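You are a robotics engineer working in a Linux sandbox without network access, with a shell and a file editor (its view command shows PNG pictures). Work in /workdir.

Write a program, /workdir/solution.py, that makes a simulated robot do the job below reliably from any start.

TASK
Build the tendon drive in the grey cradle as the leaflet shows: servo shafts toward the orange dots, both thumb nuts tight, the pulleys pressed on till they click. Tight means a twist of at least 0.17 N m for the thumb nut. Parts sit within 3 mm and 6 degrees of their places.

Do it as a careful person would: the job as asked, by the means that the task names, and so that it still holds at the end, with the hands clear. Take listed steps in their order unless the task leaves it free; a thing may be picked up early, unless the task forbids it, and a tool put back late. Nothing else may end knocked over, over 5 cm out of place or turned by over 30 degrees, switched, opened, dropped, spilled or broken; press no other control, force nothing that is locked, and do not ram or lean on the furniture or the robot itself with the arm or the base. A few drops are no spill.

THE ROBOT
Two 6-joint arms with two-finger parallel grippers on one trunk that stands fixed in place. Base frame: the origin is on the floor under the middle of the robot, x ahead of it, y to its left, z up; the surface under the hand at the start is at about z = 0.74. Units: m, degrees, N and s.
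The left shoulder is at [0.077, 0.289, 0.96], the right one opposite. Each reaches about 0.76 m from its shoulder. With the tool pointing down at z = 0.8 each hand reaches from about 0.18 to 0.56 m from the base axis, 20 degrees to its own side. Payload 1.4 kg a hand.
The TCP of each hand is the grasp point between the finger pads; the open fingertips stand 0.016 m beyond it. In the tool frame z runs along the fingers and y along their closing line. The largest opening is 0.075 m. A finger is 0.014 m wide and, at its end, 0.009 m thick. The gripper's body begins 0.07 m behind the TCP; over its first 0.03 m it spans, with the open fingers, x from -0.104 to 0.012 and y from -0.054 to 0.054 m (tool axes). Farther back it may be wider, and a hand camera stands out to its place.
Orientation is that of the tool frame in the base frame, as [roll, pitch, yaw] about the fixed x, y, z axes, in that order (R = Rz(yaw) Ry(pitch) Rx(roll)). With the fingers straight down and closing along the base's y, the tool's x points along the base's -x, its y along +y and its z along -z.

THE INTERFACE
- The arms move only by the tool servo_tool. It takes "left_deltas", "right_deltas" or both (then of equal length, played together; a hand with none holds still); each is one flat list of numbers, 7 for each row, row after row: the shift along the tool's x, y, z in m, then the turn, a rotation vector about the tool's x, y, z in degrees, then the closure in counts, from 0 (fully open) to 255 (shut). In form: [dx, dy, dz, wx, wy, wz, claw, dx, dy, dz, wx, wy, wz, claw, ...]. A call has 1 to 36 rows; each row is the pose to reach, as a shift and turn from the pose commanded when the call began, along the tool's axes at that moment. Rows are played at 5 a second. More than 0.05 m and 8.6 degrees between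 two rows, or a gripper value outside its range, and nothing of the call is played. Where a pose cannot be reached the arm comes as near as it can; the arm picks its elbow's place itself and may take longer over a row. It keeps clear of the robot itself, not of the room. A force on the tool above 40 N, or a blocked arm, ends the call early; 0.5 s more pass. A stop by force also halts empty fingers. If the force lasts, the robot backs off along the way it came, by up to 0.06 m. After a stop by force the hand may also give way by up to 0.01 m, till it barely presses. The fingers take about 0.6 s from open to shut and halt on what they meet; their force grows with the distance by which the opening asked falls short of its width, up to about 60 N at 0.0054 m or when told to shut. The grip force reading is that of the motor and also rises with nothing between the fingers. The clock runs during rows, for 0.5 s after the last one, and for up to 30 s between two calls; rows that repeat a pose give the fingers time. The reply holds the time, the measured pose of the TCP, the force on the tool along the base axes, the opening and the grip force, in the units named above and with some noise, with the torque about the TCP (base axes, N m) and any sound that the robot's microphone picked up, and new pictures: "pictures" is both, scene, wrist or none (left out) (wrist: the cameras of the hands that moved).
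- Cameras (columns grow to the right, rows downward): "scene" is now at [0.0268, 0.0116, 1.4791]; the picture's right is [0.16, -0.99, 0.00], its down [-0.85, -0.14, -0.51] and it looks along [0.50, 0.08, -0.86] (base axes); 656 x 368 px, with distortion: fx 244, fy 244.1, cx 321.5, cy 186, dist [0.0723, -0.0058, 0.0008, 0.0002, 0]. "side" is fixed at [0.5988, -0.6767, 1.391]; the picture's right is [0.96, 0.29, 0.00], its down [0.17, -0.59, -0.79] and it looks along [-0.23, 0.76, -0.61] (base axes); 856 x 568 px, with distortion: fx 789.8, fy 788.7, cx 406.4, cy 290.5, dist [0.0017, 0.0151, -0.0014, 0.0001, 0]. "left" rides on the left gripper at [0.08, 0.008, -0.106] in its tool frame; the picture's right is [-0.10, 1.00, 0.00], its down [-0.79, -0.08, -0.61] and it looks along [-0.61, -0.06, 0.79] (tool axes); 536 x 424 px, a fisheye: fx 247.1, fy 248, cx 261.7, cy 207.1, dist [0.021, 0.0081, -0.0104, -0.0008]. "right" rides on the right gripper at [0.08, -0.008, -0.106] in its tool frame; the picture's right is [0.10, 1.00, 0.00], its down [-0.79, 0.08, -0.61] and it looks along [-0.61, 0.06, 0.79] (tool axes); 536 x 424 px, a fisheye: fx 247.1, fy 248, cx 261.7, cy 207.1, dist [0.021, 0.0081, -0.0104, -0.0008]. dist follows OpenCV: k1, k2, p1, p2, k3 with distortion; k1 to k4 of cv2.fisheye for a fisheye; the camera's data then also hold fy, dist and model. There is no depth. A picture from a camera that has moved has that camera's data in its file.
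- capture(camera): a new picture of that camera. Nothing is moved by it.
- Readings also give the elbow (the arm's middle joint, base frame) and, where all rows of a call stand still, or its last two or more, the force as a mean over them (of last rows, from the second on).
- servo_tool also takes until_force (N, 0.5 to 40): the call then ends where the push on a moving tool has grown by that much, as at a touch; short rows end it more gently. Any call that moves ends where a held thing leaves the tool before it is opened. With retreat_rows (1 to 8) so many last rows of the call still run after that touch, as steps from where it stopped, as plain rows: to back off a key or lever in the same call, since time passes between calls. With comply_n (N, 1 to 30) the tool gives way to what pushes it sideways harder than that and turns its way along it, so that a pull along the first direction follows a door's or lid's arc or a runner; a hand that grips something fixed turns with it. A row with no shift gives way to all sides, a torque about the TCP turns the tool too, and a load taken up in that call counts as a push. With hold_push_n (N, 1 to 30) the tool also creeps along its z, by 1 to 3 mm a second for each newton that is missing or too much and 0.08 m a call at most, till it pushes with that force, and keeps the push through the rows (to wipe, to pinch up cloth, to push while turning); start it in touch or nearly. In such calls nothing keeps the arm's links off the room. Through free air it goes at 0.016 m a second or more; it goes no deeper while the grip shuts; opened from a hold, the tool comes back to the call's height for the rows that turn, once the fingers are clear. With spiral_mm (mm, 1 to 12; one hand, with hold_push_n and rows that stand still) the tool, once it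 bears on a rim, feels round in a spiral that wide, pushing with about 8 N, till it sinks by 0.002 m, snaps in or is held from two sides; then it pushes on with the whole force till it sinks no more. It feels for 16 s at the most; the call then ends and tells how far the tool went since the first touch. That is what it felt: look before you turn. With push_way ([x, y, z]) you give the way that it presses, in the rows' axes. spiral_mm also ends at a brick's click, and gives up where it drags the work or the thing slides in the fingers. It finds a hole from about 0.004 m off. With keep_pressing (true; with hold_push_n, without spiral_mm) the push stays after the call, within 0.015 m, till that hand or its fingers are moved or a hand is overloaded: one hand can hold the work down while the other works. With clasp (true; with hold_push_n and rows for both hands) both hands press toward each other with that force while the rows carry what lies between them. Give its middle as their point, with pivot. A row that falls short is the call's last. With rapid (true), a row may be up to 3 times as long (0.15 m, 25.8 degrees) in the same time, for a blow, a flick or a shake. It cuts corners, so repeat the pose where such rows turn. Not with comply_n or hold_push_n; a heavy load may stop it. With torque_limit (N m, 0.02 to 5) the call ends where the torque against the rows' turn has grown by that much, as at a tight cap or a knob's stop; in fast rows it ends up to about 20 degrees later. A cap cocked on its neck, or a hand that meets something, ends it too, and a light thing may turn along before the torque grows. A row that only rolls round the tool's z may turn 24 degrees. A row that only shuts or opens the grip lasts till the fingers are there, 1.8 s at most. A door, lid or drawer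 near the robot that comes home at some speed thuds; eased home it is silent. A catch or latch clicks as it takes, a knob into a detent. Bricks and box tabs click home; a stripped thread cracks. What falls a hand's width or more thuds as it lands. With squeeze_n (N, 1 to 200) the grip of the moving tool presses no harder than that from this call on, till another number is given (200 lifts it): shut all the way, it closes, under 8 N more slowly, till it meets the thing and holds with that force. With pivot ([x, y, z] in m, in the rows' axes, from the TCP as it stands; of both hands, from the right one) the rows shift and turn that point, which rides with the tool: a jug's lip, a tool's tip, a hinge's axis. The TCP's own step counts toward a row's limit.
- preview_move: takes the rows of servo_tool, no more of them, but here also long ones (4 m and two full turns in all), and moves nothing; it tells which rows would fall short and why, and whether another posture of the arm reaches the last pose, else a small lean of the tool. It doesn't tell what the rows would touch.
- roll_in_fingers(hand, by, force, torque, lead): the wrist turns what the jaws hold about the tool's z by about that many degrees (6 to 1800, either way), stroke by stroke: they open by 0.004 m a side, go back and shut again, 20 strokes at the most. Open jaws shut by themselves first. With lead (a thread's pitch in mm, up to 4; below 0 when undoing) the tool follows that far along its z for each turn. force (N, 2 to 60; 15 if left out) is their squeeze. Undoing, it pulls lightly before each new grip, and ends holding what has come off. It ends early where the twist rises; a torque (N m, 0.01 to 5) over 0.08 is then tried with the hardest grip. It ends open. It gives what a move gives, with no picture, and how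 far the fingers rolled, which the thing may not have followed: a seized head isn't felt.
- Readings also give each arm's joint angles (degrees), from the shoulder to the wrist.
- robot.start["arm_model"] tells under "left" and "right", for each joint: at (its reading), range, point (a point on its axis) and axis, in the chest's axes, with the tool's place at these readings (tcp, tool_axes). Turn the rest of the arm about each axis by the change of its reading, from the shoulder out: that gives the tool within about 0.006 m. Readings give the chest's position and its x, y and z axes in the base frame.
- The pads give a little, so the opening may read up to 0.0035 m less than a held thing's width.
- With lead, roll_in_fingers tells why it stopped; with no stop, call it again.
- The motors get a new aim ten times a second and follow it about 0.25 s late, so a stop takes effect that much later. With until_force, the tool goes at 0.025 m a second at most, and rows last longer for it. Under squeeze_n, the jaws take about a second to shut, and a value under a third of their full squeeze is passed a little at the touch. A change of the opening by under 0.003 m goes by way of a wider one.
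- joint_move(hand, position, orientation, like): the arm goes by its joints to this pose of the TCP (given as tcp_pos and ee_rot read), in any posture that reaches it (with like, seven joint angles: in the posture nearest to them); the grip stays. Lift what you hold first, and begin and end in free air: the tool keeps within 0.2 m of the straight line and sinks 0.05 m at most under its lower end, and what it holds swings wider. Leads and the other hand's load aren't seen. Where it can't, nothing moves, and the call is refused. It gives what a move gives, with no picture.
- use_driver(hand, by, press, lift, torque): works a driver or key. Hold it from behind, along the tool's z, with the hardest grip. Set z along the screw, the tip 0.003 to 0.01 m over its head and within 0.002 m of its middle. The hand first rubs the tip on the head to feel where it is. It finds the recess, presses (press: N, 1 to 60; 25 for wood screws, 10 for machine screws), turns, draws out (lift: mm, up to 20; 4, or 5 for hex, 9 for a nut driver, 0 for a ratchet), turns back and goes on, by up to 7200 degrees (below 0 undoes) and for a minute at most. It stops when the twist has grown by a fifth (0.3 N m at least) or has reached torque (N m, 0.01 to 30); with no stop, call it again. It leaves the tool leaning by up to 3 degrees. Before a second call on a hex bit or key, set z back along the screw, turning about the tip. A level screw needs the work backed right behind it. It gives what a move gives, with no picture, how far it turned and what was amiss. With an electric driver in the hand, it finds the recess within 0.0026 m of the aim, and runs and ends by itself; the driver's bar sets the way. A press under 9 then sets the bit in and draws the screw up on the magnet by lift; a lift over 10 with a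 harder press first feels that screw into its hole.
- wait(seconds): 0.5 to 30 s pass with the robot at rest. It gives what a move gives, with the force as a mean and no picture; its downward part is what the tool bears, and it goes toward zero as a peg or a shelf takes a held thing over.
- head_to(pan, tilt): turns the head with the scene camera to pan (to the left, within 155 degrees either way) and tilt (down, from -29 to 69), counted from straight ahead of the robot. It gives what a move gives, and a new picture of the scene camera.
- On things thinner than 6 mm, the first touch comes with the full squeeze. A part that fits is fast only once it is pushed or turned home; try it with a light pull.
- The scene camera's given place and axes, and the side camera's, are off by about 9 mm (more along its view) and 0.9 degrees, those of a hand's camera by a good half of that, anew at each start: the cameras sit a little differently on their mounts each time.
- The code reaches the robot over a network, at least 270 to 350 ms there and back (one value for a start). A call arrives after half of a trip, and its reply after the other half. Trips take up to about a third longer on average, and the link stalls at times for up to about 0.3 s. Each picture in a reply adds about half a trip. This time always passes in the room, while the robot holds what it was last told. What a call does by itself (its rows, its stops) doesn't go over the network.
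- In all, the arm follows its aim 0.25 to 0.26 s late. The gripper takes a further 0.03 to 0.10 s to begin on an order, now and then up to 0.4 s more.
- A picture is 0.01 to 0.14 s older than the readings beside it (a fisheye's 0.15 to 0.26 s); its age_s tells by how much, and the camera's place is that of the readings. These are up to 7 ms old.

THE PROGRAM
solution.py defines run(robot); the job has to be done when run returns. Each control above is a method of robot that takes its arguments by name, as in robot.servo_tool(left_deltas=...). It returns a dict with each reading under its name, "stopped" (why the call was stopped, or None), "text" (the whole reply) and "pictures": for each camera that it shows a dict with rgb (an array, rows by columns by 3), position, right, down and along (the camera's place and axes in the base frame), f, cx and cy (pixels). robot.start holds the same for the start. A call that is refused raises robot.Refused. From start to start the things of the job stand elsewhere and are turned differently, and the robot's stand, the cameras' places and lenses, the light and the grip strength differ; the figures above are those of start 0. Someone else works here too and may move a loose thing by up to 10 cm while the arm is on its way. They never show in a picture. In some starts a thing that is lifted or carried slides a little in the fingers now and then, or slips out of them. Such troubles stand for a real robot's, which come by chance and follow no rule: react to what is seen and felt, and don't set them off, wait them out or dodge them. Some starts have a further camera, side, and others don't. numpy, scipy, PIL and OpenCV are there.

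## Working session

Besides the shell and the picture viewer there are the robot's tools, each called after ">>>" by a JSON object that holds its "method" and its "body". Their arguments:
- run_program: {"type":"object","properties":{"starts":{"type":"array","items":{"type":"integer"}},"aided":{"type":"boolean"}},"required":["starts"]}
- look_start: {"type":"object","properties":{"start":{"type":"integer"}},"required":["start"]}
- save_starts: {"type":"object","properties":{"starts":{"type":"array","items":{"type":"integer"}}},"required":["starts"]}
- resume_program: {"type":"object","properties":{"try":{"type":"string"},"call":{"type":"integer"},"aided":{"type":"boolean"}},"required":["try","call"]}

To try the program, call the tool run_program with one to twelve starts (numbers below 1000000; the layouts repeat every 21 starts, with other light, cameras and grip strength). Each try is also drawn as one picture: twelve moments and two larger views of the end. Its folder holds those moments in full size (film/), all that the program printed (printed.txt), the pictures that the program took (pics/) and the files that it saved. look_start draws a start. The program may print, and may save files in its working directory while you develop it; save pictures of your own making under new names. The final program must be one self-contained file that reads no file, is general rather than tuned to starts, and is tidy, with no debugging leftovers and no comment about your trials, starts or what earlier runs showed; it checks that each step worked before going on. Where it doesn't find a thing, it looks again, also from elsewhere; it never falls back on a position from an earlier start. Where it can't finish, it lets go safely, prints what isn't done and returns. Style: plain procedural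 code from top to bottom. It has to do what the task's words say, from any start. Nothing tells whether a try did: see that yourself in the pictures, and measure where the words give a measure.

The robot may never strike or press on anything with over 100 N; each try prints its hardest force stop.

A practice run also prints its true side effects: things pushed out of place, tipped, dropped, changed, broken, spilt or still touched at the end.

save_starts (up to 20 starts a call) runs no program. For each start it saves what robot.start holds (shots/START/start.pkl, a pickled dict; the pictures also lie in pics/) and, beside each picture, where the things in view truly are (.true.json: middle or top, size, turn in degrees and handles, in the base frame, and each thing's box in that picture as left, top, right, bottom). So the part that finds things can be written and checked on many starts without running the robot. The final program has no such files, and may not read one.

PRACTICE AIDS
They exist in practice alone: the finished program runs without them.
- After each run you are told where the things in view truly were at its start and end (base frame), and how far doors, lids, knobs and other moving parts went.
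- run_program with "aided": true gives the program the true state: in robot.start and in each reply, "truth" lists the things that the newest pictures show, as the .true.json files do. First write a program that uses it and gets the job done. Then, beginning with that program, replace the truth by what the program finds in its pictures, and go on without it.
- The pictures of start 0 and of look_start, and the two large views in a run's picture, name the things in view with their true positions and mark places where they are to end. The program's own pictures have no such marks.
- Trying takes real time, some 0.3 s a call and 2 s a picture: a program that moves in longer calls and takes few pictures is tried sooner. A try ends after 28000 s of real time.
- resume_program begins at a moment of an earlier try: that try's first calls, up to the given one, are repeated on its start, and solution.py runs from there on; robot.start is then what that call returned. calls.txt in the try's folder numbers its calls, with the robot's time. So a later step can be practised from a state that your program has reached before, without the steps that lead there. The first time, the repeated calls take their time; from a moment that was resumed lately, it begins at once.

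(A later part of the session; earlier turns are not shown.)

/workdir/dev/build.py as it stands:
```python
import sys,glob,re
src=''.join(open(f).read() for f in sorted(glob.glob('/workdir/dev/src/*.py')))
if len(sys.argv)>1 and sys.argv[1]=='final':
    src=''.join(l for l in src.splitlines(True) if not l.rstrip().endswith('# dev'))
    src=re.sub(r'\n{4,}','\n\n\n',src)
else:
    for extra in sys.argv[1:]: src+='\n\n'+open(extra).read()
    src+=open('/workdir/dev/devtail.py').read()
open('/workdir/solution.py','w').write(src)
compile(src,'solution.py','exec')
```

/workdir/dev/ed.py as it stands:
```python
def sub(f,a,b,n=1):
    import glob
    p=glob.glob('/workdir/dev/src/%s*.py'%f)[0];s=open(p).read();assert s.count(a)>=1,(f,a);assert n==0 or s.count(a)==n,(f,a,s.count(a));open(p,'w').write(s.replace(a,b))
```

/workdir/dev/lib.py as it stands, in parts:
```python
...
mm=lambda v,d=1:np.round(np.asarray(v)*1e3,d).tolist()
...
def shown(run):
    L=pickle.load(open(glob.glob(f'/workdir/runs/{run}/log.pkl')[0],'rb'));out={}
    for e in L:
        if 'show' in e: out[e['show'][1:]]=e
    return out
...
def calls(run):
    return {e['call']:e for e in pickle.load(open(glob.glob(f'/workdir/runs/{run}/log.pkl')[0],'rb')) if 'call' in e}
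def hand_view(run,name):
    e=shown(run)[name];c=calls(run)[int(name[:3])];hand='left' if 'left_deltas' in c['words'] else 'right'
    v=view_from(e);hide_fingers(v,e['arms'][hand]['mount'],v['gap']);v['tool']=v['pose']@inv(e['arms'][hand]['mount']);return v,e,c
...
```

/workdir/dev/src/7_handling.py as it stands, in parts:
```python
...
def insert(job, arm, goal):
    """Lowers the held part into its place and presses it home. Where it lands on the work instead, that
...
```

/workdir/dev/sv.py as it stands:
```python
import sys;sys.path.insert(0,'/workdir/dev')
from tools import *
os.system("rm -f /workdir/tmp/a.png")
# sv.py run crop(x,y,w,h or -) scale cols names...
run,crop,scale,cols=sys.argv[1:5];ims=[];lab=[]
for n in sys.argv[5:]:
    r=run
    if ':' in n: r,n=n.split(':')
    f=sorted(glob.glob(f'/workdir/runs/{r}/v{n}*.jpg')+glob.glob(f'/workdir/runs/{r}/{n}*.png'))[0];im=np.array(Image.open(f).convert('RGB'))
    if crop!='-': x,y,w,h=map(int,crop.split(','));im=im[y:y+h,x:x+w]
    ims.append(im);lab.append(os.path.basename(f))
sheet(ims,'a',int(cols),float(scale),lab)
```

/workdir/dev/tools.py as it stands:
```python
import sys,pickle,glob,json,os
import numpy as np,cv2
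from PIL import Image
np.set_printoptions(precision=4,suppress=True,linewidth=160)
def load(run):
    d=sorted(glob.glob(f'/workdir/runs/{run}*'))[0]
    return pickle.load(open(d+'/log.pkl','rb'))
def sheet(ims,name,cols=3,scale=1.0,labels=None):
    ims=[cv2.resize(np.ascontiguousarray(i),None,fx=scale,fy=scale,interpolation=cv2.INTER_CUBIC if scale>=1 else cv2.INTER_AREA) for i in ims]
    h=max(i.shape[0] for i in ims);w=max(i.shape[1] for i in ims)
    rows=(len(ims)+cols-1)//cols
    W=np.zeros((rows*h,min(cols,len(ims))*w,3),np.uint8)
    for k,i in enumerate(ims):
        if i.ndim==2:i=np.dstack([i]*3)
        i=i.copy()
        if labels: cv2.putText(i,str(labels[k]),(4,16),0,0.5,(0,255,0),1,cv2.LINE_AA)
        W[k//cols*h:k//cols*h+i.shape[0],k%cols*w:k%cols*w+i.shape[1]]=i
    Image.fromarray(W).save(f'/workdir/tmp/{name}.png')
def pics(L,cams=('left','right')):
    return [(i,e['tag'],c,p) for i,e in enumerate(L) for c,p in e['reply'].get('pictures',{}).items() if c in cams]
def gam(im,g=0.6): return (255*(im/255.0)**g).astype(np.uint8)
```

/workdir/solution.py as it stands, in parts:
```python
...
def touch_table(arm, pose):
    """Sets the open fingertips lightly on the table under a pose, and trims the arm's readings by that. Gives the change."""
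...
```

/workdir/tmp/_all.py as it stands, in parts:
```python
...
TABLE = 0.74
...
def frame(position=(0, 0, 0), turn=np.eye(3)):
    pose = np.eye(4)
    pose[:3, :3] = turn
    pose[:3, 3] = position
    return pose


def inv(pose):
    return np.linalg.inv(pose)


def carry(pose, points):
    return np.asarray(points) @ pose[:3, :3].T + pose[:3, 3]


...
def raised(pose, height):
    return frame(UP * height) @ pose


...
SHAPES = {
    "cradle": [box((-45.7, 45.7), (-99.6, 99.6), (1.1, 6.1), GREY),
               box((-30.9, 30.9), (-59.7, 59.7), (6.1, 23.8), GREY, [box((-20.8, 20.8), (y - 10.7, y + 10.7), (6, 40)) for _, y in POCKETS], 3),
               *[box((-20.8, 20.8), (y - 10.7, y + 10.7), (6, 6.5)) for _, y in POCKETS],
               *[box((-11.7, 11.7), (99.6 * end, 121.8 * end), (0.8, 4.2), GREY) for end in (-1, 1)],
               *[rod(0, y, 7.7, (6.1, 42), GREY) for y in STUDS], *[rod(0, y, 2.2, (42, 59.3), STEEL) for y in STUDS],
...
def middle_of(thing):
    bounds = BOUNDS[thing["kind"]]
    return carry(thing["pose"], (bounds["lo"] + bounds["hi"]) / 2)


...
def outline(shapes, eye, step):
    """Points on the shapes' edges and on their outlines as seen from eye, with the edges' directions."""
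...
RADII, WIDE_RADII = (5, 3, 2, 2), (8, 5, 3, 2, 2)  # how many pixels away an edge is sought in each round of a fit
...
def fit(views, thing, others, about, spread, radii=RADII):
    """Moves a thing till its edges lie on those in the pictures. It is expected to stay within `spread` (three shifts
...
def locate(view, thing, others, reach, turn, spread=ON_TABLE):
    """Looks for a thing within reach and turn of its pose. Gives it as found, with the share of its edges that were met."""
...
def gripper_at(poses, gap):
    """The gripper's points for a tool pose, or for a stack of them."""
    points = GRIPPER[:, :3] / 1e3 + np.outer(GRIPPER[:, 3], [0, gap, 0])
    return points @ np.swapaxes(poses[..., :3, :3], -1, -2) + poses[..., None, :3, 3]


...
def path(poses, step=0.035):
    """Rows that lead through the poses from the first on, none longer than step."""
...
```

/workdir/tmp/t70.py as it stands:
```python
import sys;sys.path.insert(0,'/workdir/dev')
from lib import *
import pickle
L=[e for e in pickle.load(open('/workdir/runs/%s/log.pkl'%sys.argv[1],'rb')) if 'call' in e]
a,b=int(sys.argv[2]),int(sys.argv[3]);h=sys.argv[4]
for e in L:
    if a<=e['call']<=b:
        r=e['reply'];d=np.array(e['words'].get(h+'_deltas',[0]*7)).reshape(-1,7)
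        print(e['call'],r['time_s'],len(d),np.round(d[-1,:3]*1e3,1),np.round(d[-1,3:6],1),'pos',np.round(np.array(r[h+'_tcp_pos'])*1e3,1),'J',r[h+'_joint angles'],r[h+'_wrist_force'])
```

View /workdir/tmp/a.png

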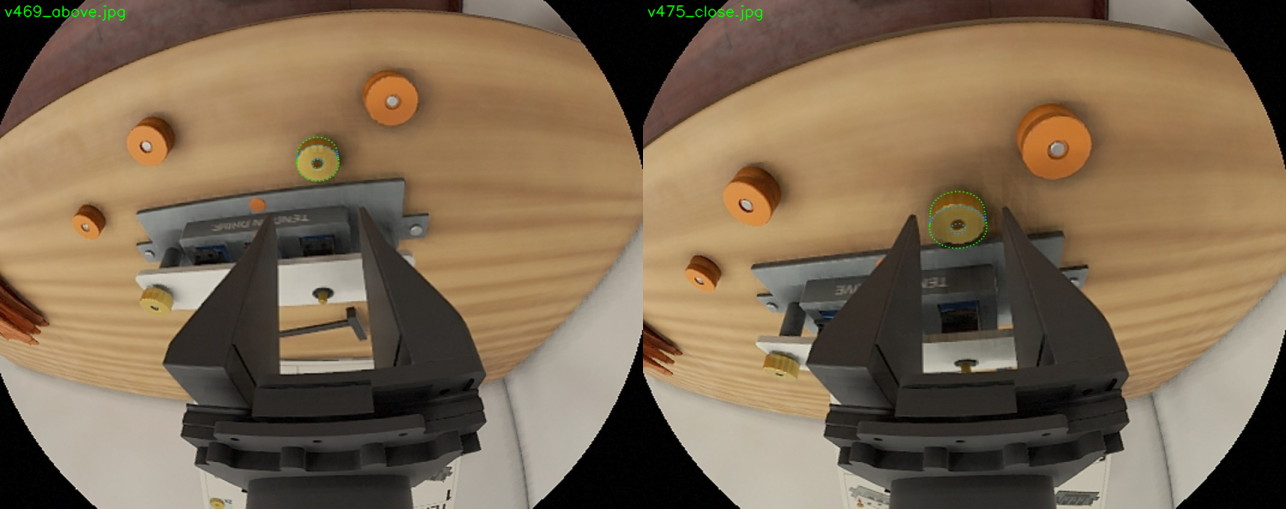

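```bash
cd /workdir; python3 tmp/t70.py 037_start167 468 478 left 2>&1 | cut -c1-200; sed -n '/^469 /,/^477 /p' runs/037_start167/notes.txt | cut -c1-150; grep -n "solved" runs/037_start167/notes.txt | tail -1; grep table runs/037_start167/notes.txt; python3 dev/sv.py 037_start167 200,200,700,648 1.3 2 469 475
```

```text
468 1077.9 6 [-3.2  0.2 31.6] [ 0.6 -5.   3.9] pos [365.4 134.8 818.8] J [26.6, 23.6, 0.0, 113.6, 30.9, 92.8, 25.5] [-1.0, 0.5, 0.6]
469 1079.0 1 [ 0. -0.  0.] [-0.  0.  0.] pos [365.1 134.8 817.9] J [26.6, 23.8, 0.0, 113.6, 30.9, 92.7, 25.5] [-1.7, 1.2, 0.1]
470 1080.8 3 [10.6  4.  37.8] [-0.5  0.3  0.3] pos [362.4 136.7 778.7] J [26.6, 28.5, 0.0, 117.4, 22.3, 92.8, 25.2] [-0.3, 0.0, 1.4]
471 1082.1 2 [-6.4 -2.  -5.9] [ 0.2 -0.9 -0. ] pos [364.8 136.6 781.9] J [26.6, 28.4, 0.0, 116.6, 23.3, 93.1, 25.1] [-1.3, 1.0, -1.2]
472 1084.4 7 [10.4  0.4 27.1] [ 0.3  0.9 -0.3] pos [364.9 136.1 767.1] J [26.6, 30.6, 0.0, 117.6, 19.7, 93.1, 25.3] [-1.9, -0.2, 8.4]
473 1085.9 3 [4.1 3.2 2.4] [-0.6  0.8  0.2] pos [365.2 136.9 766.4] J [26.7, 30.7, 0.0, 117.6, 19.8, 93.5, 25.4] [-2.5, -0.1, 9.6]
474 1087.2 2 [-10.   -3.  -17.7] [ 0.2 -1.6 -0.1] pos [363.4 137.9 767.9] J [26.7, 30.3, 0.0, 117.6, 20.4, 93.6, 25.4] [1.4, -1.5, -1.2]
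475 1088.3 1 [ 0. -0.  0.] [-0.  0. -0.] pos [363.5 137.9 767.9] J [26.7, 30.3, 0.0, 117.7, 20.4, 93.6, 25.4] [1.9, -1.7, -1.6]
476 1090.4 2 [ 5.4 -0.6 -0.6] [1.  0.1 1.9] pos [360.2 138.3 769.1] J [26.8, 29.5, 0.0, 118.8, 19.6, 93.0, 23.6] [1.4, -0.4, -0.5]
477 1091.7 2 [0.  2.  1.7] [-0.4  0.1 -0.1] pos [360.2 138.2 769. ] J [26.8, 29.4, 0.0, 118.9, 19.5, 93.0, 23.5] [4.3, -1.5, -0.2]
478 1093.6 5 [-11.6  -2.1 -53.8] [0.  0.  0.1] pos [357.6 139.6 820.4] J [26.8, 22.2, 0.0, 115.3, 31.1, 92.9, 23.5] [0.7, -0.6, -1.9]
469 1079s   sight 0.92 [0.2 0.  0. ] ERR [-0.9  0.4  0.5] true [-69.   44.   -0.5] tilt 0
471 1082s     settled 2 [0.5 0.3 0.7] 0.11
473 1086s     table 7.9 [-2.5, -0.1, 9.6]
475 1088s   sight 0.27 0.4 [-3.3  1.2 -0. ] [-0.4  0.4 -0. ] ERR [-5.7  1.7  0.5] true [-69.   44.   -0.5] tilt 0
476 1090s     settled 1 [0.7 0.6 0. ] 0.34
477 1092s   gripped 23.3 24.4 30.2 [ 0.7  0.5 -0.1]
12:21 67s   solved [429.4 107.1] [ 1.1 -0.9  0.   0.2  2.5  1.2 -0.3 -0.1 -0.4  1.2  0.1 -1.6  3.7] worst 1.7
105 271s     table 2.5 [-2.4, 0.6, 5.4]
286 697s     table -1.6 [3.1, 0.8, 4.1]
428 996s     table -0.7 [12.5, 4.6, 2.0]
457 1052s     table 1.1 [-1.3, 2.0, 4.1]
473 1086s     table 7.9 [-2.5, -0.1, 9.6]
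674 1430s     table 2.1 [-2.0, 2.1, 5.1]
727 1530s     table 0.6 [0.0, -1.1, 5.5]
789 1646s     table 3.8 [4.3, -5.0, 3.3]
```

View /workdir/tmp/a.png

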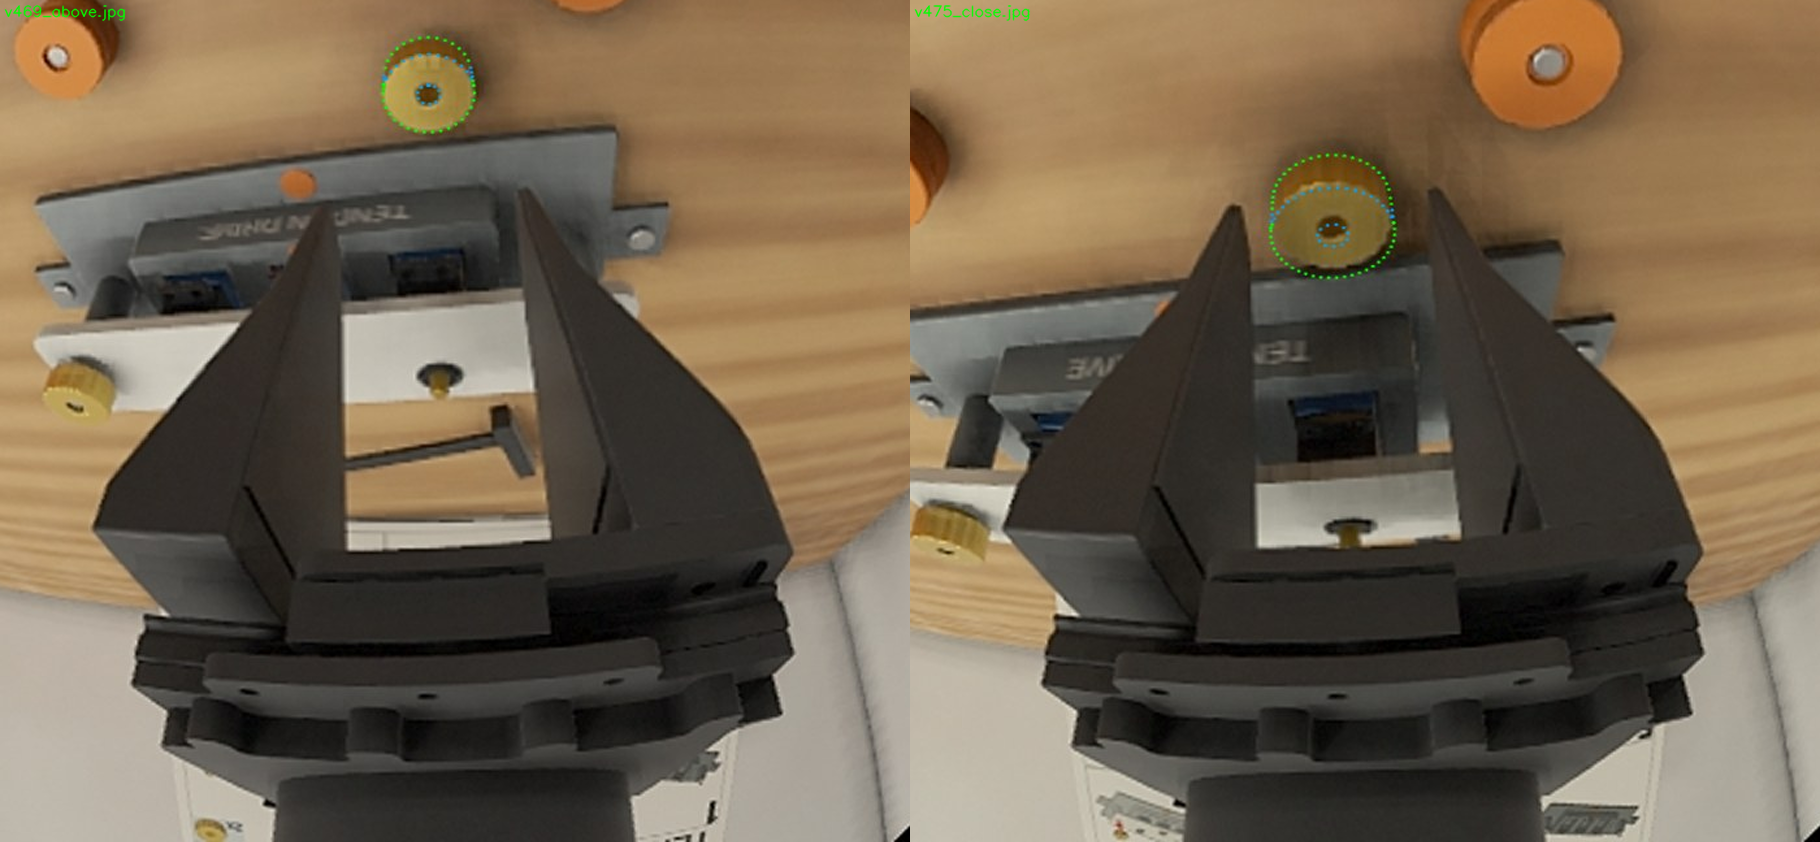

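```bash
cd /workdir; cat > tmp/t84.py <<'E'
import sys;sys.path.insert(0,'/workdir/dev')
from lib import *
import re
out=[]
for f in sorted(glob.glob('/workdir/runs/03[0-7]_*/notes.txt')):
    run=f.split('/')[-2];N=open(f).read()
    try: S=shown(run);C=calls(run)
    except Exception: continue
    for m in re.finditer(r'\n(\d+) \d+s     table (\S+)',N):
        n=int(m.group(1));e=S.get('%03d_close'%(n+2))
        if not e: continue
        c=C[n+2];hand='left' if 'left_deltas' in c['words'] else 'right'
        tool=e['view']['pose']@inv(e['arms'][hand]['mount']);gap=e['view']['gap']
        tool=raised(tool,-(gripper_at(tool,gap)[:,2].min()-TABLE))
        # slope of the back that would just touch
        pts=np.vstack([carry(t['pose'],outline([s],np.ones(3),0.002)[0]) for t in e['others'] for s in SHAPES[t['kind']]])
        p=carry(inv(tool),pts)*1e3
        sel=(np.abs(p[:,1])>gap*500)&(np.abs(p[:,1])<gap*500+np.interp(-p[:,2],(-16,12,35,50),(8,9,16,22)))&(p[:,0]<-15)&(p[:,0]>-100)&(p[:,2]<16)
        if sel.any():
            q=p[sel];hull=16-(-q[:,0]-6)*61/94;k=np.argmax(hull-q[:,2])
            out.append((round((hull-q[:,2])[k],1),run,n,float(m.group(2)),np.round(q[k])))
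for o in sorted(out,key=lambda o:-o[0])[:25]: print(*o)
E
timeout 570 python3 tmp/t84.py
```

```text
13.5 032_start126 180 8.6 [-30. -37. -13.]
12.8 031_start110 333 0.6 [-52.  31. -26.]
10.7 035_start157 469 0.6 [-66.  21. -34.]
9.7 037_start167 105 2.5 [-45.  35. -19.]
7.2 031_start115 590 0.4 [-70.  21. -33.]
7.2 037_start167 473 7.9 [-52.  31. -21.]
6.3 033_start133 635 3.6 [-63. -34. -28.]
4.6 031_start121 182 -0.2 [-64. -29. -26.]
4.6 036_start184 190 -0.2 [-64. -31. -26.]
4.4 032_start139 59 -0.2 [-26.  42.  -1.]
1.8 037_start95 212 0.6 [-68. -19. -26.]
1.7 031_start95 222 0.4 [-69. -21. -26.]
1.7 032_start129 476 4.7 [-47. -35. -12.]
1.6 033_start137 70 0.1 [-77. -47. -32.]
1.2 031_start114 504 0.7 [-61.  32. -21.]
1.0 036_start177 580 0.5 [-77.  36. -31.]
1.0 036_start179 235 0.0 [-70. -20. -26.]
0.6 036_start186 181 1.5 [-80.  34. -33.]
0.0 030_start102 179 0.8 [-81.  34. -33.]
-1.9 031_start124 515 0.5 [-91.  22. -37.]
-2.3 031_start120 290 -0.1 [-64. -27. -19.]
-2.5 031_start118 695 -0.1 [-65.  22. -20.]
-2.5 032_start136 155 3.2 [-19.  37.  10.]
-4.6 032_start137 89 5.1 [-16.  39.  14.]
-5.6 032_start129 500 6.3 [-43.  39.  -2.]
```

```bash
cd /workdir; cat > tmp/t85.py <<'E'
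import sys;sys.path.insert(0,'/workdir/dev')
from lib import *
import re
for f in sorted(glob.glob('/workdir/runs/03[0-7]_*/notes.txt')):
    run=f.split('/')[-2];N=open(f).read()
    ms=[m for m in re.finditer(r'\n(\d+) \d+s     table (\S+)',N) if float(m.group(2))>3.7]
    if not ms: continue
    S=shown(run);C=calls(run)
    for m in ms:
        n=int(m.group(1));name='%03d_close'%(n+2)
        if name not in S: continue
        an=max(k for k in S if k.endswith('above') and int(k[:3])<n)
        close,e,c=hand_view(run,name);above,ea,_=hand_view(run,an);others=e['others'];t=float(m.group(2))
        above['pose']=raised(above['pose'],-t/1e3)
        thing=locate(above,ea['things'][0],others,0.008,0);res=[]
        for hs in (0.3,4):
            about,spread=frame(middle_of(thing)),(3,3,hs,0.01,0.01,3)
            sight = above["pose"][:3, 3] - middle_of(thing)
            shifts = [frame(steps * hs / 1e3 * sight / sight[2]) for steps in (0, 1.6, -1.6)]
            fs=[fit([above, close], dict(thing, pose=shift @ thing["pose"]), others, shift @ about, spread, WIDE_RADII) for shift in shifts]
            b=max(fs,key=lambda s:s['share']);res.append((round(float(b['share']),2),mm((b['pose']-thing['pose'])[:3,3])))
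        print(run,n,thing['kind'],t,res)
E
timeout 570 python3 tmp/t85.py
```

```text
031_start115 622 pulley 5.7 [(0.6, [-0.0, 0.6, 0.6]), (0.6, [0.1, 0.4, 0.4])]
032_start126 180 plate 8.6 [(0.46, [0.7, 0.2, 0.3]), (0.91, [0.3, -0.1, -6.2])]
032_start129 476 plate 4.7 [(0.65, [-0.5, 0.9, -0.6]), (0.78, [-0.9, 5.9, -5.6])]
032_start129 500 plate 6.3 [(0.51, [1.2, -1.0, -0.8]), (0.74, [1.2, -3.6, -5.1])]
032_start137 89 servo 5.1 [(0.51, [-0.0, -0.1, -0.6]), (0.66, [0.6, -1.8, -2.6])]
032_start141 282 nut 4.3 [(0.6, [-0.0, -1.4, 0.8]), (0.63, [0.3, -3.2, 1.7])]
035_start157 164 nut 4.4 [(0.59, [-0.3, -0.4, -0.6]), (0.68, [1.1, 0.9, -3.8])]
035_start157 302 nut 4.1 [(0.62, [0.3, 0.3, 0.1]), (0.62, [0.3, 0.4, 0.2])]
035_start157 502 pulley 6.2 [(0.7, [0.4, -0.3, -0.5]), (0.71, [0.7, -0.7, -0.9])]
036_start169 376 nut 4.1 [(0.61, [0.5, -0.4, -0.4]), (0.62, [0.7, -0.7, -0.6])]
036_start186 319 nut 6.5 [(0.69, [0.2, -0.1, -0.5]), (0.79, [-1.7, -0.5, -4.2])]
037_start167 473 nut 7.9 [(0.4, [-0.4, 0.4, -0.0]), (0.65, [3.8, -0.3, -6.9])]
037_start167 789 pulley 3.8 [(0.86, [-0.2, 0.3, -0.6]), (0.88, [-0.7, -0.3, -1.9])]
037_start188 628 pulley 3.8 [(0.79, [-0.4, -0.1, -0.4]), (0.79, [-0.3, -0.0, -0.2])]
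```

```bash
cd /workdir; python3 - <<'E'
import sys;sys.path.insert(0,'/workdir/dev')
from ed import sub
sub('7','''        above["pose"], height_spread = raised(above["pose"], touch_table(arm, target)), 0.3
''','''        change = touch_table(arm, target)
        above["pose"], height_spread = raised(above["pose"], change), 0.3 if change > -0.005 else 4  # an early touch may not be the table's
''')
E
python3 dev/build.py; sed -n '/^def fetch/,/^def draw_nearer/p' solution.py | grep -v "# dev"
```

```text
def fetch(job, move):
    """Comes down on the part of a move, sighting it from above and from between the fingers, and takes it up."""
    arm, thing, approach = move["arm"], move["thing"], move["approach"]
    job["loose"] = without(job["loose"], thing)
    others, height_spread = job["built"] + job["loose"], 2.5
    make_way(job, arm)
    arm["opening"] = move["gap"]
    travel(arm, hover_over(arm, thing["pose"] @ approach))
    above = look(arm)
    thing = locate(above, thing, others, 0.015, 0)
    if thing["share"] < DOUBTFUL:
        raise Setback(f"the {thing['kind']} is not where it was")
    arm["failed"].append(thing["pose"] @ approach)
    target = within_reach(arm, thing["pose"] @ approach, 0.03)
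    settle(arm, raised(target, 0.02), 0.002)
    heights = gripper_at(target, move["gap"])[:, 2] - TABLE
    if heights.min() < 0.005 and GRIPPER[heights.argmin(), 2] > 0 and not thing.get("perched"):
        change = touch_table(arm, target)
        above["pose"], height_spread = raised(above["pose"], change), 0.3 if change > -0.005 else 4  # an early touch may not be the table's
        thing = locate(above, thing, others, 0.008, 0)
    else:
        steer(arm, raised(target, 0.003), 0.008)
    close, about, spread = look(arm), frame(middle_of(thing)), (3, 3, height_spread, 0.01, 0.01, 3)
    sight = above["pose"][:3, 3] - middle_of(thing)
    shifts = [frame(steps * height_spread / 1e3 * sight / sight[2]) for steps in (0, 1.6, -1.6)]  # the first picture leaves open how far off it is
    thing = max((fit([above, close], dict(thing, pose=shift @ thing["pose"]), others, shift @ about, spread, WIDE_RADII) for shift in shifts),
                key=lambda seen: seen["share"])
    if len(edges_of(close, thing, others)[0]) > 20 and fit([close], thing, others, about, spread, WIDE_RADII)["share"] < 0.12:
        raise Setback(f"the {thing['kind']} is not where it was")
    for rest in loose_of(job, "rest") if thing["kind"] == "plate" else ():
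        rest["bare"] = True
    move["origin"] = thing["pose"] @ approach @ inv(move["grasp"])
    take(arm, move, thing["pose"])
    arm["failed"].pop()


def draw_nearer(job, plate):
```

>>> {"method": "run_program", "body": {"starts": [179,176,200,197,192,193,205,207,189,190,194,196]}}

```text
start 179: the program ran to its end; ended at 1226 s after 611 calls; force stops 0; side effects: none; picture: runs/039_start179/film.png
truly, at the start (base frame, m): servo middle [0.763, 0.372, 0.765], turned -54.0 degrees; servo middle [0.458, 0.41, 0.765], turned 86.0 degrees; servo middle [0.665, 0.336, 0.765], turned -126.0 degrees; clamp plate middle [0.625, 0.127, 0.756], turned -83.0 degrees; thumb nut middle [0.406, 0.247, 0.746], turned -172.0 degrees; thumb nut middle [0.553, 0.113, 0.746], turned 86.0 degrees; tendon pulley middle [0.379, 0.115, 0.747], turned 112.0 degrees; tendon pulley middle [0.521, 0.302, 0.747], turned 124.0 degrees; tendon pulley middle [0.488, -0.048, 0.747], turned -75.0 degrees; plate rest middle [0.625, 0.127, 0.747], turned -83.0 degrees
truly, at the end (base frame, m): servo middle [0.486, 0.112, 0.771], turned -90.0 degrees; servo middle [0.486, 0.15, 0.771], turned 90.0 degrees; servo middle [0.486, 0.188, 0.771], turned -90.0 degrees; clamp plate middle [0.487, 0.15, 0.785], turned -90.0 degrees; thumb nut middle [0.486, 0.065, 0.794], turned 144.0 degrees; thumb nut middle [0.486, 0.235, 0.794], turned 149.0 degrees; tendon pulley middle [0.476, 0.15, 0.796], turned -77.0 degrees; tendon pulley middle [0.496, 0.188, 0.796], turned 114.0 degrees; tendon pulley middle [0.496, 0.112, 0.796], turned -103.0 degrees; folded orange t-shirt middle [0.516, -0.387, 0.792], turned -90.0 degrees
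The tendon drive is built.
calls 611 sim 1226.2 real 2076 cpu 162

start 176: the program ran to its end; ended at 1464 s after 672 calls; force stops 0; side effects: none; picture: runs/039_start176/film.png
truly, at the start (base frame, m): servo middle [0.574, 0.263, 0.765], turned -94.0 degrees; servo middle [0.627, 0.146, 0.765], turned -106.0 degrees; servo middle [0.537, 0.207, 0.765], turned 162.0 degrees; clamp plate middle [0.667, -0.085, 0.756], turned -85.0 degrees; thumb nut middle [0.45, 0.006, 0.746], turned -133.0 degrees; thumb nut middle [0.741, 0.105, 0.746], turned 60.0 degrees; tendon pulley middle [0.462, -0.185, 0.747], turned 66.0 degrees; tendon pulley middle [0.444, -0.068, 0.747], turned -160.0 degrees; tendon pulley middle [0.424, 0.083, 0.747], turned 24.0 degrees; folded orange t-shirt middle [0.566, -0.537, 0.792], turned -90.0 degrees; folded orange t-shirt middle [0.567, -0.542, 0.771], turned -89.0 degrees; folded orange t-shirt middle [0.566, -0.536, 0.75], turned -91.0 degrees
truly, at the end (base frame, m): servo middle [0.536, 0.038, 0.771], turned -90.0 degrees; servo middle [0.536, -0.038, 0.771], turned -90.0 degrees; servo middle [0.536, 0.0, 0.771], turned 90.0 degrees; clamp plate middle [0.536, 0.001, 0.785], turned -90.0 degrees; thumb nut middle [0.536, 0.085, 0.794], turned 175.0 degrees; thumb nut middle [0.536, -0.085, 0.794], turned 76.0 degrees; tendon pulley middle [0.546, -0.038, 0.796], turned 79.0 degrees; tendon pulley middle [0.526, 0.0, 0.796], turned -129.0 degrees; tendon pulley middle [0.546, 0.038, 0.796], turned -44.0 degrees
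The tendon drive is built.
calls 672 sim 1464.0 real 2385 cpu 236

start 200: the program ran to its end; ended at 1260 s after 611 calls; force stops 0; side effects: none; picture: runs/039_start200/film.png
truly, at the start (base frame, m): servo middle [0.763, 0.372, 0.765], turned -54.0 degrees; servo middle [0.458, 0.41, 0.765], turned 86.0 degrees; servo middle [0.665, 0.336, 0.765], turned -126.0 degrees; clamp plate middle [0.625, 0.127, 0.756], turned -83.0 degrees; thumb nut middle [0.406, 0.247, 0.746], turned -172.0 degrees; thumb nut middle [0.553, 0.113, 0.746], turned 86.0 degrees; tendon pulley middle [0.379, 0.115, 0.747], turned 112.0 degrees; tendon pulley middle [0.521, 0.302, 0.747], turned 124.0 degrees; tendon pulley middle [0.488, -0.048, 0.747], turned -75.0 degrees; plate rest middle [0.625, 0.127, 0.747], turned -83.0 degrees
truly, at the end (base frame, m): servo middle [0.486, 0.112, 0.771], turned -90.0 degrees; servo middle [0.486, 0.15, 0.771], turned 90.0 degrees; servo middle [0.486, 0.188, 0.771], turned -90.0 degrees; clamp plate middle [0.486, 0.15, 0.785], turned -91.0 degrees; thumb nut middle [0.486, 0.065, 0.794], turned 146.0 degrees; thumb nut middle [0.486, 0.235, 0.794], turned -179.0 degrees; tendon pulley middle [0.476, 0.15, 0.796], turned -77.0 degrees; tendon pulley middle [0.496, 0.188, 0.796], turned 114.0 degrees; tendon pulley middle [0.496, 0.112, 0.796], turned -104.0 degrees; folded orange t-shirt middle [0.516, -0.387, 0.792], turned -90.0 degrees
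the left arm did not get there: stopped in row 5 (left hand): the held thing left the tool; the commanded pose is now the measured one
the plate has slipped out of the fingers
The tendon drive is built.
calls 611 sim 1259.8 real 2047 cpu 203

start 197: the program ran to its end; ended at 1296 s after 617 calls; force stops 0; side effects: none; picture: runs/039_start197/film.png
truly, at the start (base frame, m): servo middle [0.574, 0.263, 0.765], turned -94.0 degrees; servo middle [0.627, 0.146, 0.765], turned -106.0 degrees; servo middle [0.537, 0.207, 0.765], turned 162.0 degrees; clamp plate middle [0.667, -0.085, 0.756], turned -85.0 degrees; thumb nut middle [0.45, 0.006, 0.746], turned -133.0 degrees; thumb nut middle [0.741, 0.105, 0.746], turned 60.0 degrees; tendon pulley middle [0.462, -0.186, 0.747], turned 66.0 degrees; tendon pulley middle [0.444, -0.068, 0.747], turned -160.0 degrees; tendon pulley middle [0.424, 0.083, 0.747], turned 24.0 degrees; folded orange t-shirt middle [0.566, -0.537, 0.792], turned -90.0 degrees; folded orange t-shirt middle [0.566, -0.542, 0.771], turned -89.0 degrees; folded orange t-shirt middle [0.566, -0.537, 0.75], turned -91.0 degrees
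truly, at the end (base frame, m): servo middle [0.536, 0.038, 0.771], turned -90.0 degrees; servo middle [0.536, -0.038, 0.771], turned -90.0 degrees; servo middle [0.536, 0.0, 0.771], turned 90.0 degrees; clamp plate middle [0.535, 0.0, 0.785], turned -90.0 degrees; thumb nut middle [0.536, 0.085, 0.794], turned 118.0 degrees; thumb nut middle [0.536, -0.085, 0.794], turned 39.0 degrees; tendon pulley middle [0.526, 0.0, 0.796], turned 178.0 degrees; tendon pulley middle [0.546, -0.038, 0.796], turned -89.0 degrees; tendon pulley middle [0.546, 0.038, 0.796], turned 54.0 degrees
The tendon drive is built.
calls 617 sim 1295.9 real 2144 cpu 192

start 192: the program ran to its end; ended at 1455 s after 649 calls; force stops 0; side effects: none; picture: runs/039_start192/film.png
truly, at the start (base frame, m): servo middle [0.388, -0.043, 0.765], turned 63.0 degrees; servo middle [0.469, 0.206, 0.765], turned 120.0 degrees; servo middle [0.393, 0.048, 0.765], turned 85.0 degrees; clamp plate middle [0.584, -0.053, 0.756], turned -103.0 degrees; thumb nut middle [0.676, -0.105, 0.746], turned -77.0 degrees; thumb nut middle [0.695, -0.004, 0.746], turned -34.0 degrees; tendon pulley middle [0.468, -0.169, 0.747], turned 13.0 degrees; tendon pulley middle [0.702, -0.167, 0.747], turned 69.0 degrees; tendon pulley middle [0.569, 0.125, 0.747], turned 1.0 degrees; plate rest middle [0.584, -0.053, 0.747], turned -103.0 degrees
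truly, at the end (base frame, m): servo middle [0.486, -0.038, 0.771], turned -90.0 degrees; servo middle [0.486, 0.038, 0.771], turned -91.0 degrees; servo middle [0.486, 0.0, 0.771], turned 90.0 degrees; clamp plate middle [0.486, 0.0, 0.785], turned -91.0 degrees; thumb nut middle [0.486, 0.085, 0.794], turned -48.0 degrees; thumb nut middle [0.486, -0.085, 0.794], turned 1.0 degrees; tendon pulley middle [0.476, 0.0, 0.796], turned -136.0 degrees; tendon pulley middle [0.496, 0.038, 0.796], turned 169.0 degrees; tendon pulley middle [0.496, -0.038, 0.796], turned -48.0 degrees
The tendon drive is built.
calls 649 sim 1454.6 real 2389 cpu 308

start 193: the program ran to its end; ended at 1413 s after 642 calls; force stops 0; side effects: none; picture: runs/039_start193/film.png
truly, at the start (base frame, m): servo middle [0.383, 0.057, 0.765], turned -29.0 degrees; servo middle [0.491, -0.126, 0.765], turned 156.0 degrees; servo middle [0.523, 0.291, 0.765], turned 151.0 degrees; clamp plate middle [0.671, 0.08, 0.756], turned -114.0 degrees; thumb nut middle [0.544, 0.186, 0.746], turned 51.0 degrees; thumb nut middle [0.699, -0.175, 0.746], turned -175.0 degrees; tendon pulley middle [0.592, -0.12, 0.747], turned -151.0 degrees; tendon pulley middle [0.715, -0.059, 0.747], turned 42.0 degrees; tendon pulley middle [0.424, -0.108, 0.747], turned 148.0 degrees; folded orange t-shirt middle [0.516, -0.487, 0.792], turned -90.0 degrees; folded orange t-shirt middle [0.516, -0.492, 0.771], turned -89.0 degrees; folded orange t-shirt middle [0.516, -0.487, 0.75], turned -91.0 degrees; plate rest middle [0.671, 0.08, 0.747], turned -114.0 degrees
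truly, at the end (base frame, m): servo middle [0.486, 0.05, 0.771], turned 89.0 degrees; servo middle [0.486, 0.012, 0.771], turned -90.0 degrees; servo middle [0.486, 0.088, 0.771], turned -90.0 degrees; clamp plate middle [0.485, 0.051, 0.785], turned -90.0 degrees; thumb nut middle [0.486, 0.135, 0.794], turned 6.0 degrees; thumb nut middle [0.486, -0.035, 0.794], turned -135.0 degrees; tendon pulley middle [0.496, 0.012, 0.796], turned -78.0 degrees; tendon pulley middle [0.496, 0.088, 0.796], turned -106.0 degrees; tendon pulley middle [0.476, 0.05, 0.796], turned 139.0 degrees
the nut is not where it was
The tendon drive is built.
calls 642 sim 1413.0 real 2265 cpu 267

start 205: the program ran to its end; ended at 1249 s after 593 calls; force stops 0; side effects: none; picture: runs/039_start205/film.png
truly, at the start (base frame, m): servo middle [0.487, 0.162, 0.765], turned 69.0 degrees; servo middle [0.662, 0.173, 0.765], turned -173.0 degrees; servo middle [0.555, 0.226, 0.765], turned -12.0 degrees; clamp plate middle [0.621, -0.09, 0.756], turned -90.0 degrees; thumb nut middle [0.697, -0.007, 0.746], turned 20.0 degrees; thumb nut middle [0.405, -0.101, 0.746], turned 53.0 degrees; tendon pulley middle [0.516, -0.313, 0.747], turned -51.0 degrees; tendon pulley middle [0.395, -0.198, 0.747], turned 40.0 degrees; tendon pulley middle [0.387, 0.002, 0.747], turned 173.0 degrees; plate rest middle [0.621, -0.09, 0.747], turned -90.0 degrees
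truly, at the end (base frame, m): servo middle [0.486, 0.001, 0.771], turned 90.0 degrees; servo middle [0.486, -0.038, 0.771], turned -90.0 degrees; servo middle [0.486, 0.038, 0.771], turned -90.0 degrees; clamp plate middle [0.486, 0.001, 0.785], turned -90.0 degrees; thumb nut middle [0.486, 0.085, 0.794], turned 143.0 degrees; thumb nut middle [0.486, -0.085, 0.794], turned 10.0 degrees; tendon pulley middle [0.496, 0.038, 0.796], turned -13.0 degrees; tendon pulley middle [0.496, -0.038, 0.796], turned 89.0 degrees; tendon pulley middle [0.476, 0.001, 0.796], turned -169.0 degrees
The tendon drive is built.
calls 593 sim 1249.0 real 2089 cpu 209

start 207: the program ran to its end; ended at 1242 s after 603 calls; force stops 0; side effects: none; picture: runs/039_start207/film.png
truly, at the start (base frame, m): servo middle [0.324, 0.252, 0.765], turned -5.0 degrees; servo middle [0.4, 0.349, 0.765], turned -145.0 degrees; servo middle [0.583, 0.294, 0.765], turned 161.0 degrees; clamp plate middle [0.51, 0.067, 0.756], turned -88.0 degrees; thumb nut middle [0.405, -0.07, 0.746], turned -76.0 degrees; thumb nut middle [0.281, 0.13, 0.746], turned -138.0 degrees; tendon pulley middle [0.359, -0.152, 0.747], turned -65.0 degrees; tendon pulley middle [0.661, -0.049, 0.747], turned 136.0 degrees; tendon pulley middle [0.578, -0.045, 0.747], turned -81.0 degrees; folded orange t-shirt middle [0.416, -0.437, 0.792], turned -90.0 degrees; folded orange t-shirt middle [0.417, -0.442, 0.771], turned -89.0 degrees; folded orange t-shirt middle [0.416, -0.436, 0.75], turned -91.0 degrees; plate rest middle [0.51, 0.067, 0.747], turned -88.0 degrees
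truly, at the end (base frame, m): servo middle [0.386, 0.1, 0.771], turned 90.0 degrees; servo middle [0.386, 0.138, 0.771], turned -90.0 degrees; servo middle [0.386, 0.062, 0.771], turned -90.0 degrees; clamp plate middle [0.386, 0.101, 0.785], turned -90.0 degrees; thumb nut middle [0.386, 0.015, 0.794], turned 89.0 degrees; thumb nut middle [0.386, 0.185, 0.794], turned -139.0 degrees; tendon pulley middle [0.376, 0.1, 0.796], turned 144.0 degrees; tendon pulley middle [0.396, 0.062, 0.796], turned 84.0 degrees; tendon pulley middle [0.396, 0.138, 0.796], turned -23.0 degrees; folded orange t-shirt middle [0.416, -0.437, 0.792], turned -90.0 degrees; folded orange t-shirt middle [0.417, -0.442, 0.771], turned -89.0 degrees; folded orange t-shirt middle [0.416, -0.436, 0.75], turned -91.0 degrees
The tendon drive is built.
calls 603 sim 1241.9 real 2154 cpu 207

start 189: the program ran to its end; ended at 1379 s after 626 calls; force stops 0; side effects: none; picture: runs/039_start189/film.png
truly, at the start (base frame, m): servo middle [0.375, 0.268, 0.765], turned 27.0 degrees; servo middle [0.517, -0.002, 0.765], turned -150.0 degrees; servo middle [0.344, -0.042, 0.765], turned -167.0 degrees; clamp plate middle [0.61, 0.054, 0.756], turned -95.0 degrees; thumb nut middle [0.417, -0.233, 0.746], turned -107.0 degrees; thumb nut middle [0.383, -0.167, 0.746], turned -78.0 degrees; tendon pulley middle [0.487, -0.118, 0.747], turned 179.0 degrees; tendon pulley middle [0.591, -0.109, 0.747], turned -72.0 degrees; tendon pulley middle [0.664, -0.085, 0.747], turned -58.0 degrees; folded orange t-shirt middle [0.466, -0.537, 0.792], turned -90.0 degrees; folded orange t-shirt middle [0.467, -0.542, 0.771], turned -89.0 degrees; folded orange t-shirt middle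 [0.466, -0.536, 0.75], turned -91.0 degrees; plate rest middle [0.61, 0.054, 0.747], turned -95.0 degrees
truly, at the end (base frame, m): servo middle [0.436, -0.038, 0.771], turned -90.0 degrees; servo middle [0.436, 0.038, 0.771], turned -90.0 degrees; servo middle [0.436, 0.0, 0.771], turned 90.0 degrees; clamp plate middle [0.436, 0.001, 0.785], turned -90.0 degrees; thumb nut middle [0.436, 0.085, 0.794], turned 45.0 degrees; thumb nut middle [0.436, -0.085, 0.794], turned -36.0 degrees; tendon pulley middle [0.426, 0.0, 0.796], turned 168.0 degrees; tendon pulley middle [0.446, 0.038, 0.796], turned -33.0 degrees; tendon pulley middle [0.446, -0.038, 0.796], turned 172.0 degrees
The tendon drive is built.
calls 626 sim 1379.0 real 2324 cpu 255

start 190: the program ran to its end; ended at 1372 s after 639 calls; force stops 0; side effects: none; picture: runs/039_start190/film.png
truly, at the start (base frame, m): servo middle [0.388, -0.049, 0.765], turned 69.0 degrees; servo middle [0.606, 0.22, 0.765], turned -130.0 degrees; servo middle [0.484, 0.24, 0.765], turned 38.0 degrees; clamp plate middle [0.634, 0.069, 0.756], turned -77.0 degrees; thumb nut middle [0.495, -0.104, 0.746], turned 57.0 degrees; thumb nut middle [0.432, -0.129, 0.746], turned -167.0 degrees; tendon pulley middle [0.652, -0.141, 0.747], turned 173.0 degrees; tendon pulley middle [0.634, -0.197, 0.747], turned -63.0 degrees; tendon pulley middle [0.5, -0.194, 0.747], turned 61.0 degrees; folded orange t-shirt middle [0.516, -0.487, 0.792], turned -90.0 degrees; folded orange t-shirt middle [0.517, -0.492, 0.771], turned -89.0 degrees; folded orange t-shirt middle [0.516, -0.486, 0.75], turned -91.0 degrees; plate rest middle [0.634, 0.069, 0.747], turned -77.0 degrees
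truly, at the end (base frame, m): servo middle [0.486, 0.089, 0.771], turned -90.0 degrees; servo middle [0.486, 0.012, 0.771], turned -90.0 degrees; servo middle [0.486, 0.05, 0.771], turned 90.0 degrees; clamp plate middle [0.486, 0.051, 0.785], turned -90.0 degrees; thumb nut middle [0.486, 0.135, 0.794], turned 165.0 degrees; thumb nut middle [0.486, -0.035, 0.794], turned 171.0 degrees; tendon pulley middle [0.476, 0.05, 0.796], turned -175.0 degrees; tendon pulley middle [0.496, 0.089, 0.796], turned -33.0 degrees; tendon pulley middle [0.496, 0.012, 0.796], turned 111.0 degrees
the left arm did not get there: stopped in row 5 (left hand): the held thing left the tool; the commanded pose is now the measured one
The tendon drive is built.
calls 639 sim 1372.2 real 2261 cpu 235

start 194: the program ran to its end; ended at 3585 s after 1875 calls; force stops 0; side effects: none; picture: runs/039_start194/film.png
truly, at the start (base frame, m): servo middle [0.457, 0.302, 0.765], turned 28.0 degrees; servo middle [0.536, 0.241, 0.765], turned 73.0 degrees; servo middle [0.496, 0.152, 0.765], turned 101.0 degrees; clamp plate middle [0.576, -0.048, 0.756], turned -57.0 degrees; thumb nut middle [0.362, -0.017, 0.746], turned 147.0 degrees; thumb nut middle [0.382, -0.171, 0.746], turned -100.0 degrees; tendon pulley middle [0.336, 0.093, 0.747], turned 36.0 degrees; tendon pulley middle [0.514, -0.185, 0.747], turned 33.0 degrees; tendon pulley middle [0.605, -0.221, 0.747], turned 69.0 degrees; plate rest middle [0.576, -0.048, 0.747], turned -57.0 degrees
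truly, at the end (base frame, m): servo middle [0.436, 0.038, 0.771], turned -90.0 degrees; servo middle [0.436, -0.038, 0.771], turned -90.0 degrees; servo middle [0.436, 0.0, 0.771], turned 90.0 degrees; clamp plate middle [0.436, 0.0, 0.786], turned -90.0 degrees; thumb nut middle [0.436, 0.085, 0.794], turned 93.0 degrees; thumb nut middle [0.436, -0.084, 0.795], turned 34.0 degrees; tendon pulley middle [0.336, 0.093, 0.747], turned 36.0 degrees; tendon pulley middle [0.514, -0.185, 0.747], turned 33.0 degrees; tendon pulley middle [0.605, -0.221, 0.747], turned 69.0 degrees
the fingers missed the nut on its stud
the nut is no longer at its place
the hand stopped short of the table
the nut does not come tight
the nut does not come tight
the nut does not come tight
the nut does not come tight
the nut does not come tight
the nut does not come tight
the nut does not come tight
Not done: 1 x nut, 3 x pulley
calls 1875 sim 3585.2 real 5577 cpu 159

start 196: the program ran to its end; ended at 1555 s after 722 calls; force stops 0; side effects: none; picture: runs/039_start196/film.png
truly, at the start (base frame, m): servo middle [0.332, -0.008, 0.765], turned -157.0 degrees; servo middle [0.502, 0.229, 0.765], turned 70.0 degrees; servo middle [0.637, 0.238, 0.765], turned -57.0 degrees; clamp plate middle [0.542, 0.094, 0.756], turned -72.0 degrees; thumb nut middle [0.558, -0.039, 0.746], turned 88.0 degrees; thumb nut middle [0.662, -0.011, 0.746], turned -4.0 degrees; tendon pulley middle [0.61, -0.222, 0.747], turned 61.0 degrees; tendon pulley middle [0.457, -0.239, 0.747], turned 163.0 degrees; tendon pulley middle [0.455, -0.152, 0.747], turned 171.0 degrees; folded orange t-shirt middle [0.466, -0.537, 0.792], turned -90.0 degrees; folded orange t-shirt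 middle [0.467, -0.542, 0.771], turned -89.0 degrees; folded orange t-shirt middle [0.466, -0.536, 0.75], turned -91.0 degrees; plate rest middle [0.542, 0.094, 0.747], turned -72.0 degrees
truly, at the end (base frame, m): servo middle [0.436, 0.0, 0.771], turned 90.0 degrees; servo middle [0.436, -0.037, 0.771], turned -90.0 degrees; servo middle [0.436, 0.039, 0.771], turned -90.0 degrees; clamp plate middle [0.436, 0.0, 0.785], turned -90.0 degrees; thumb nut middle [0.436, -0.085, 0.794], turned 38.0 degrees; thumb nut middle [0.436, 0.085, 0.794], turned 109.0 degrees; tendon pulley middle [0.446, 0.039, 0.796], turned 107.0 degrees; tendon pulley middle [0.446, -0.037, 0.796], turned -9.0 degrees; tendon pulley middle [0.426, 0.0, 0.796], turned 169.0 degrees
the left arm did not get there: stopped in row 5 (left hand): the held thing left the tool; the commanded pose is now the measured one
the left arm did not get there: stopped in row 12 (left hand): the held thing left the tool; the commanded pose is now the measured one
the servo has slipped out of the fingers
The tendon drive is built.
calls 722 sim 1554.5 real 2443 cpu 268
```

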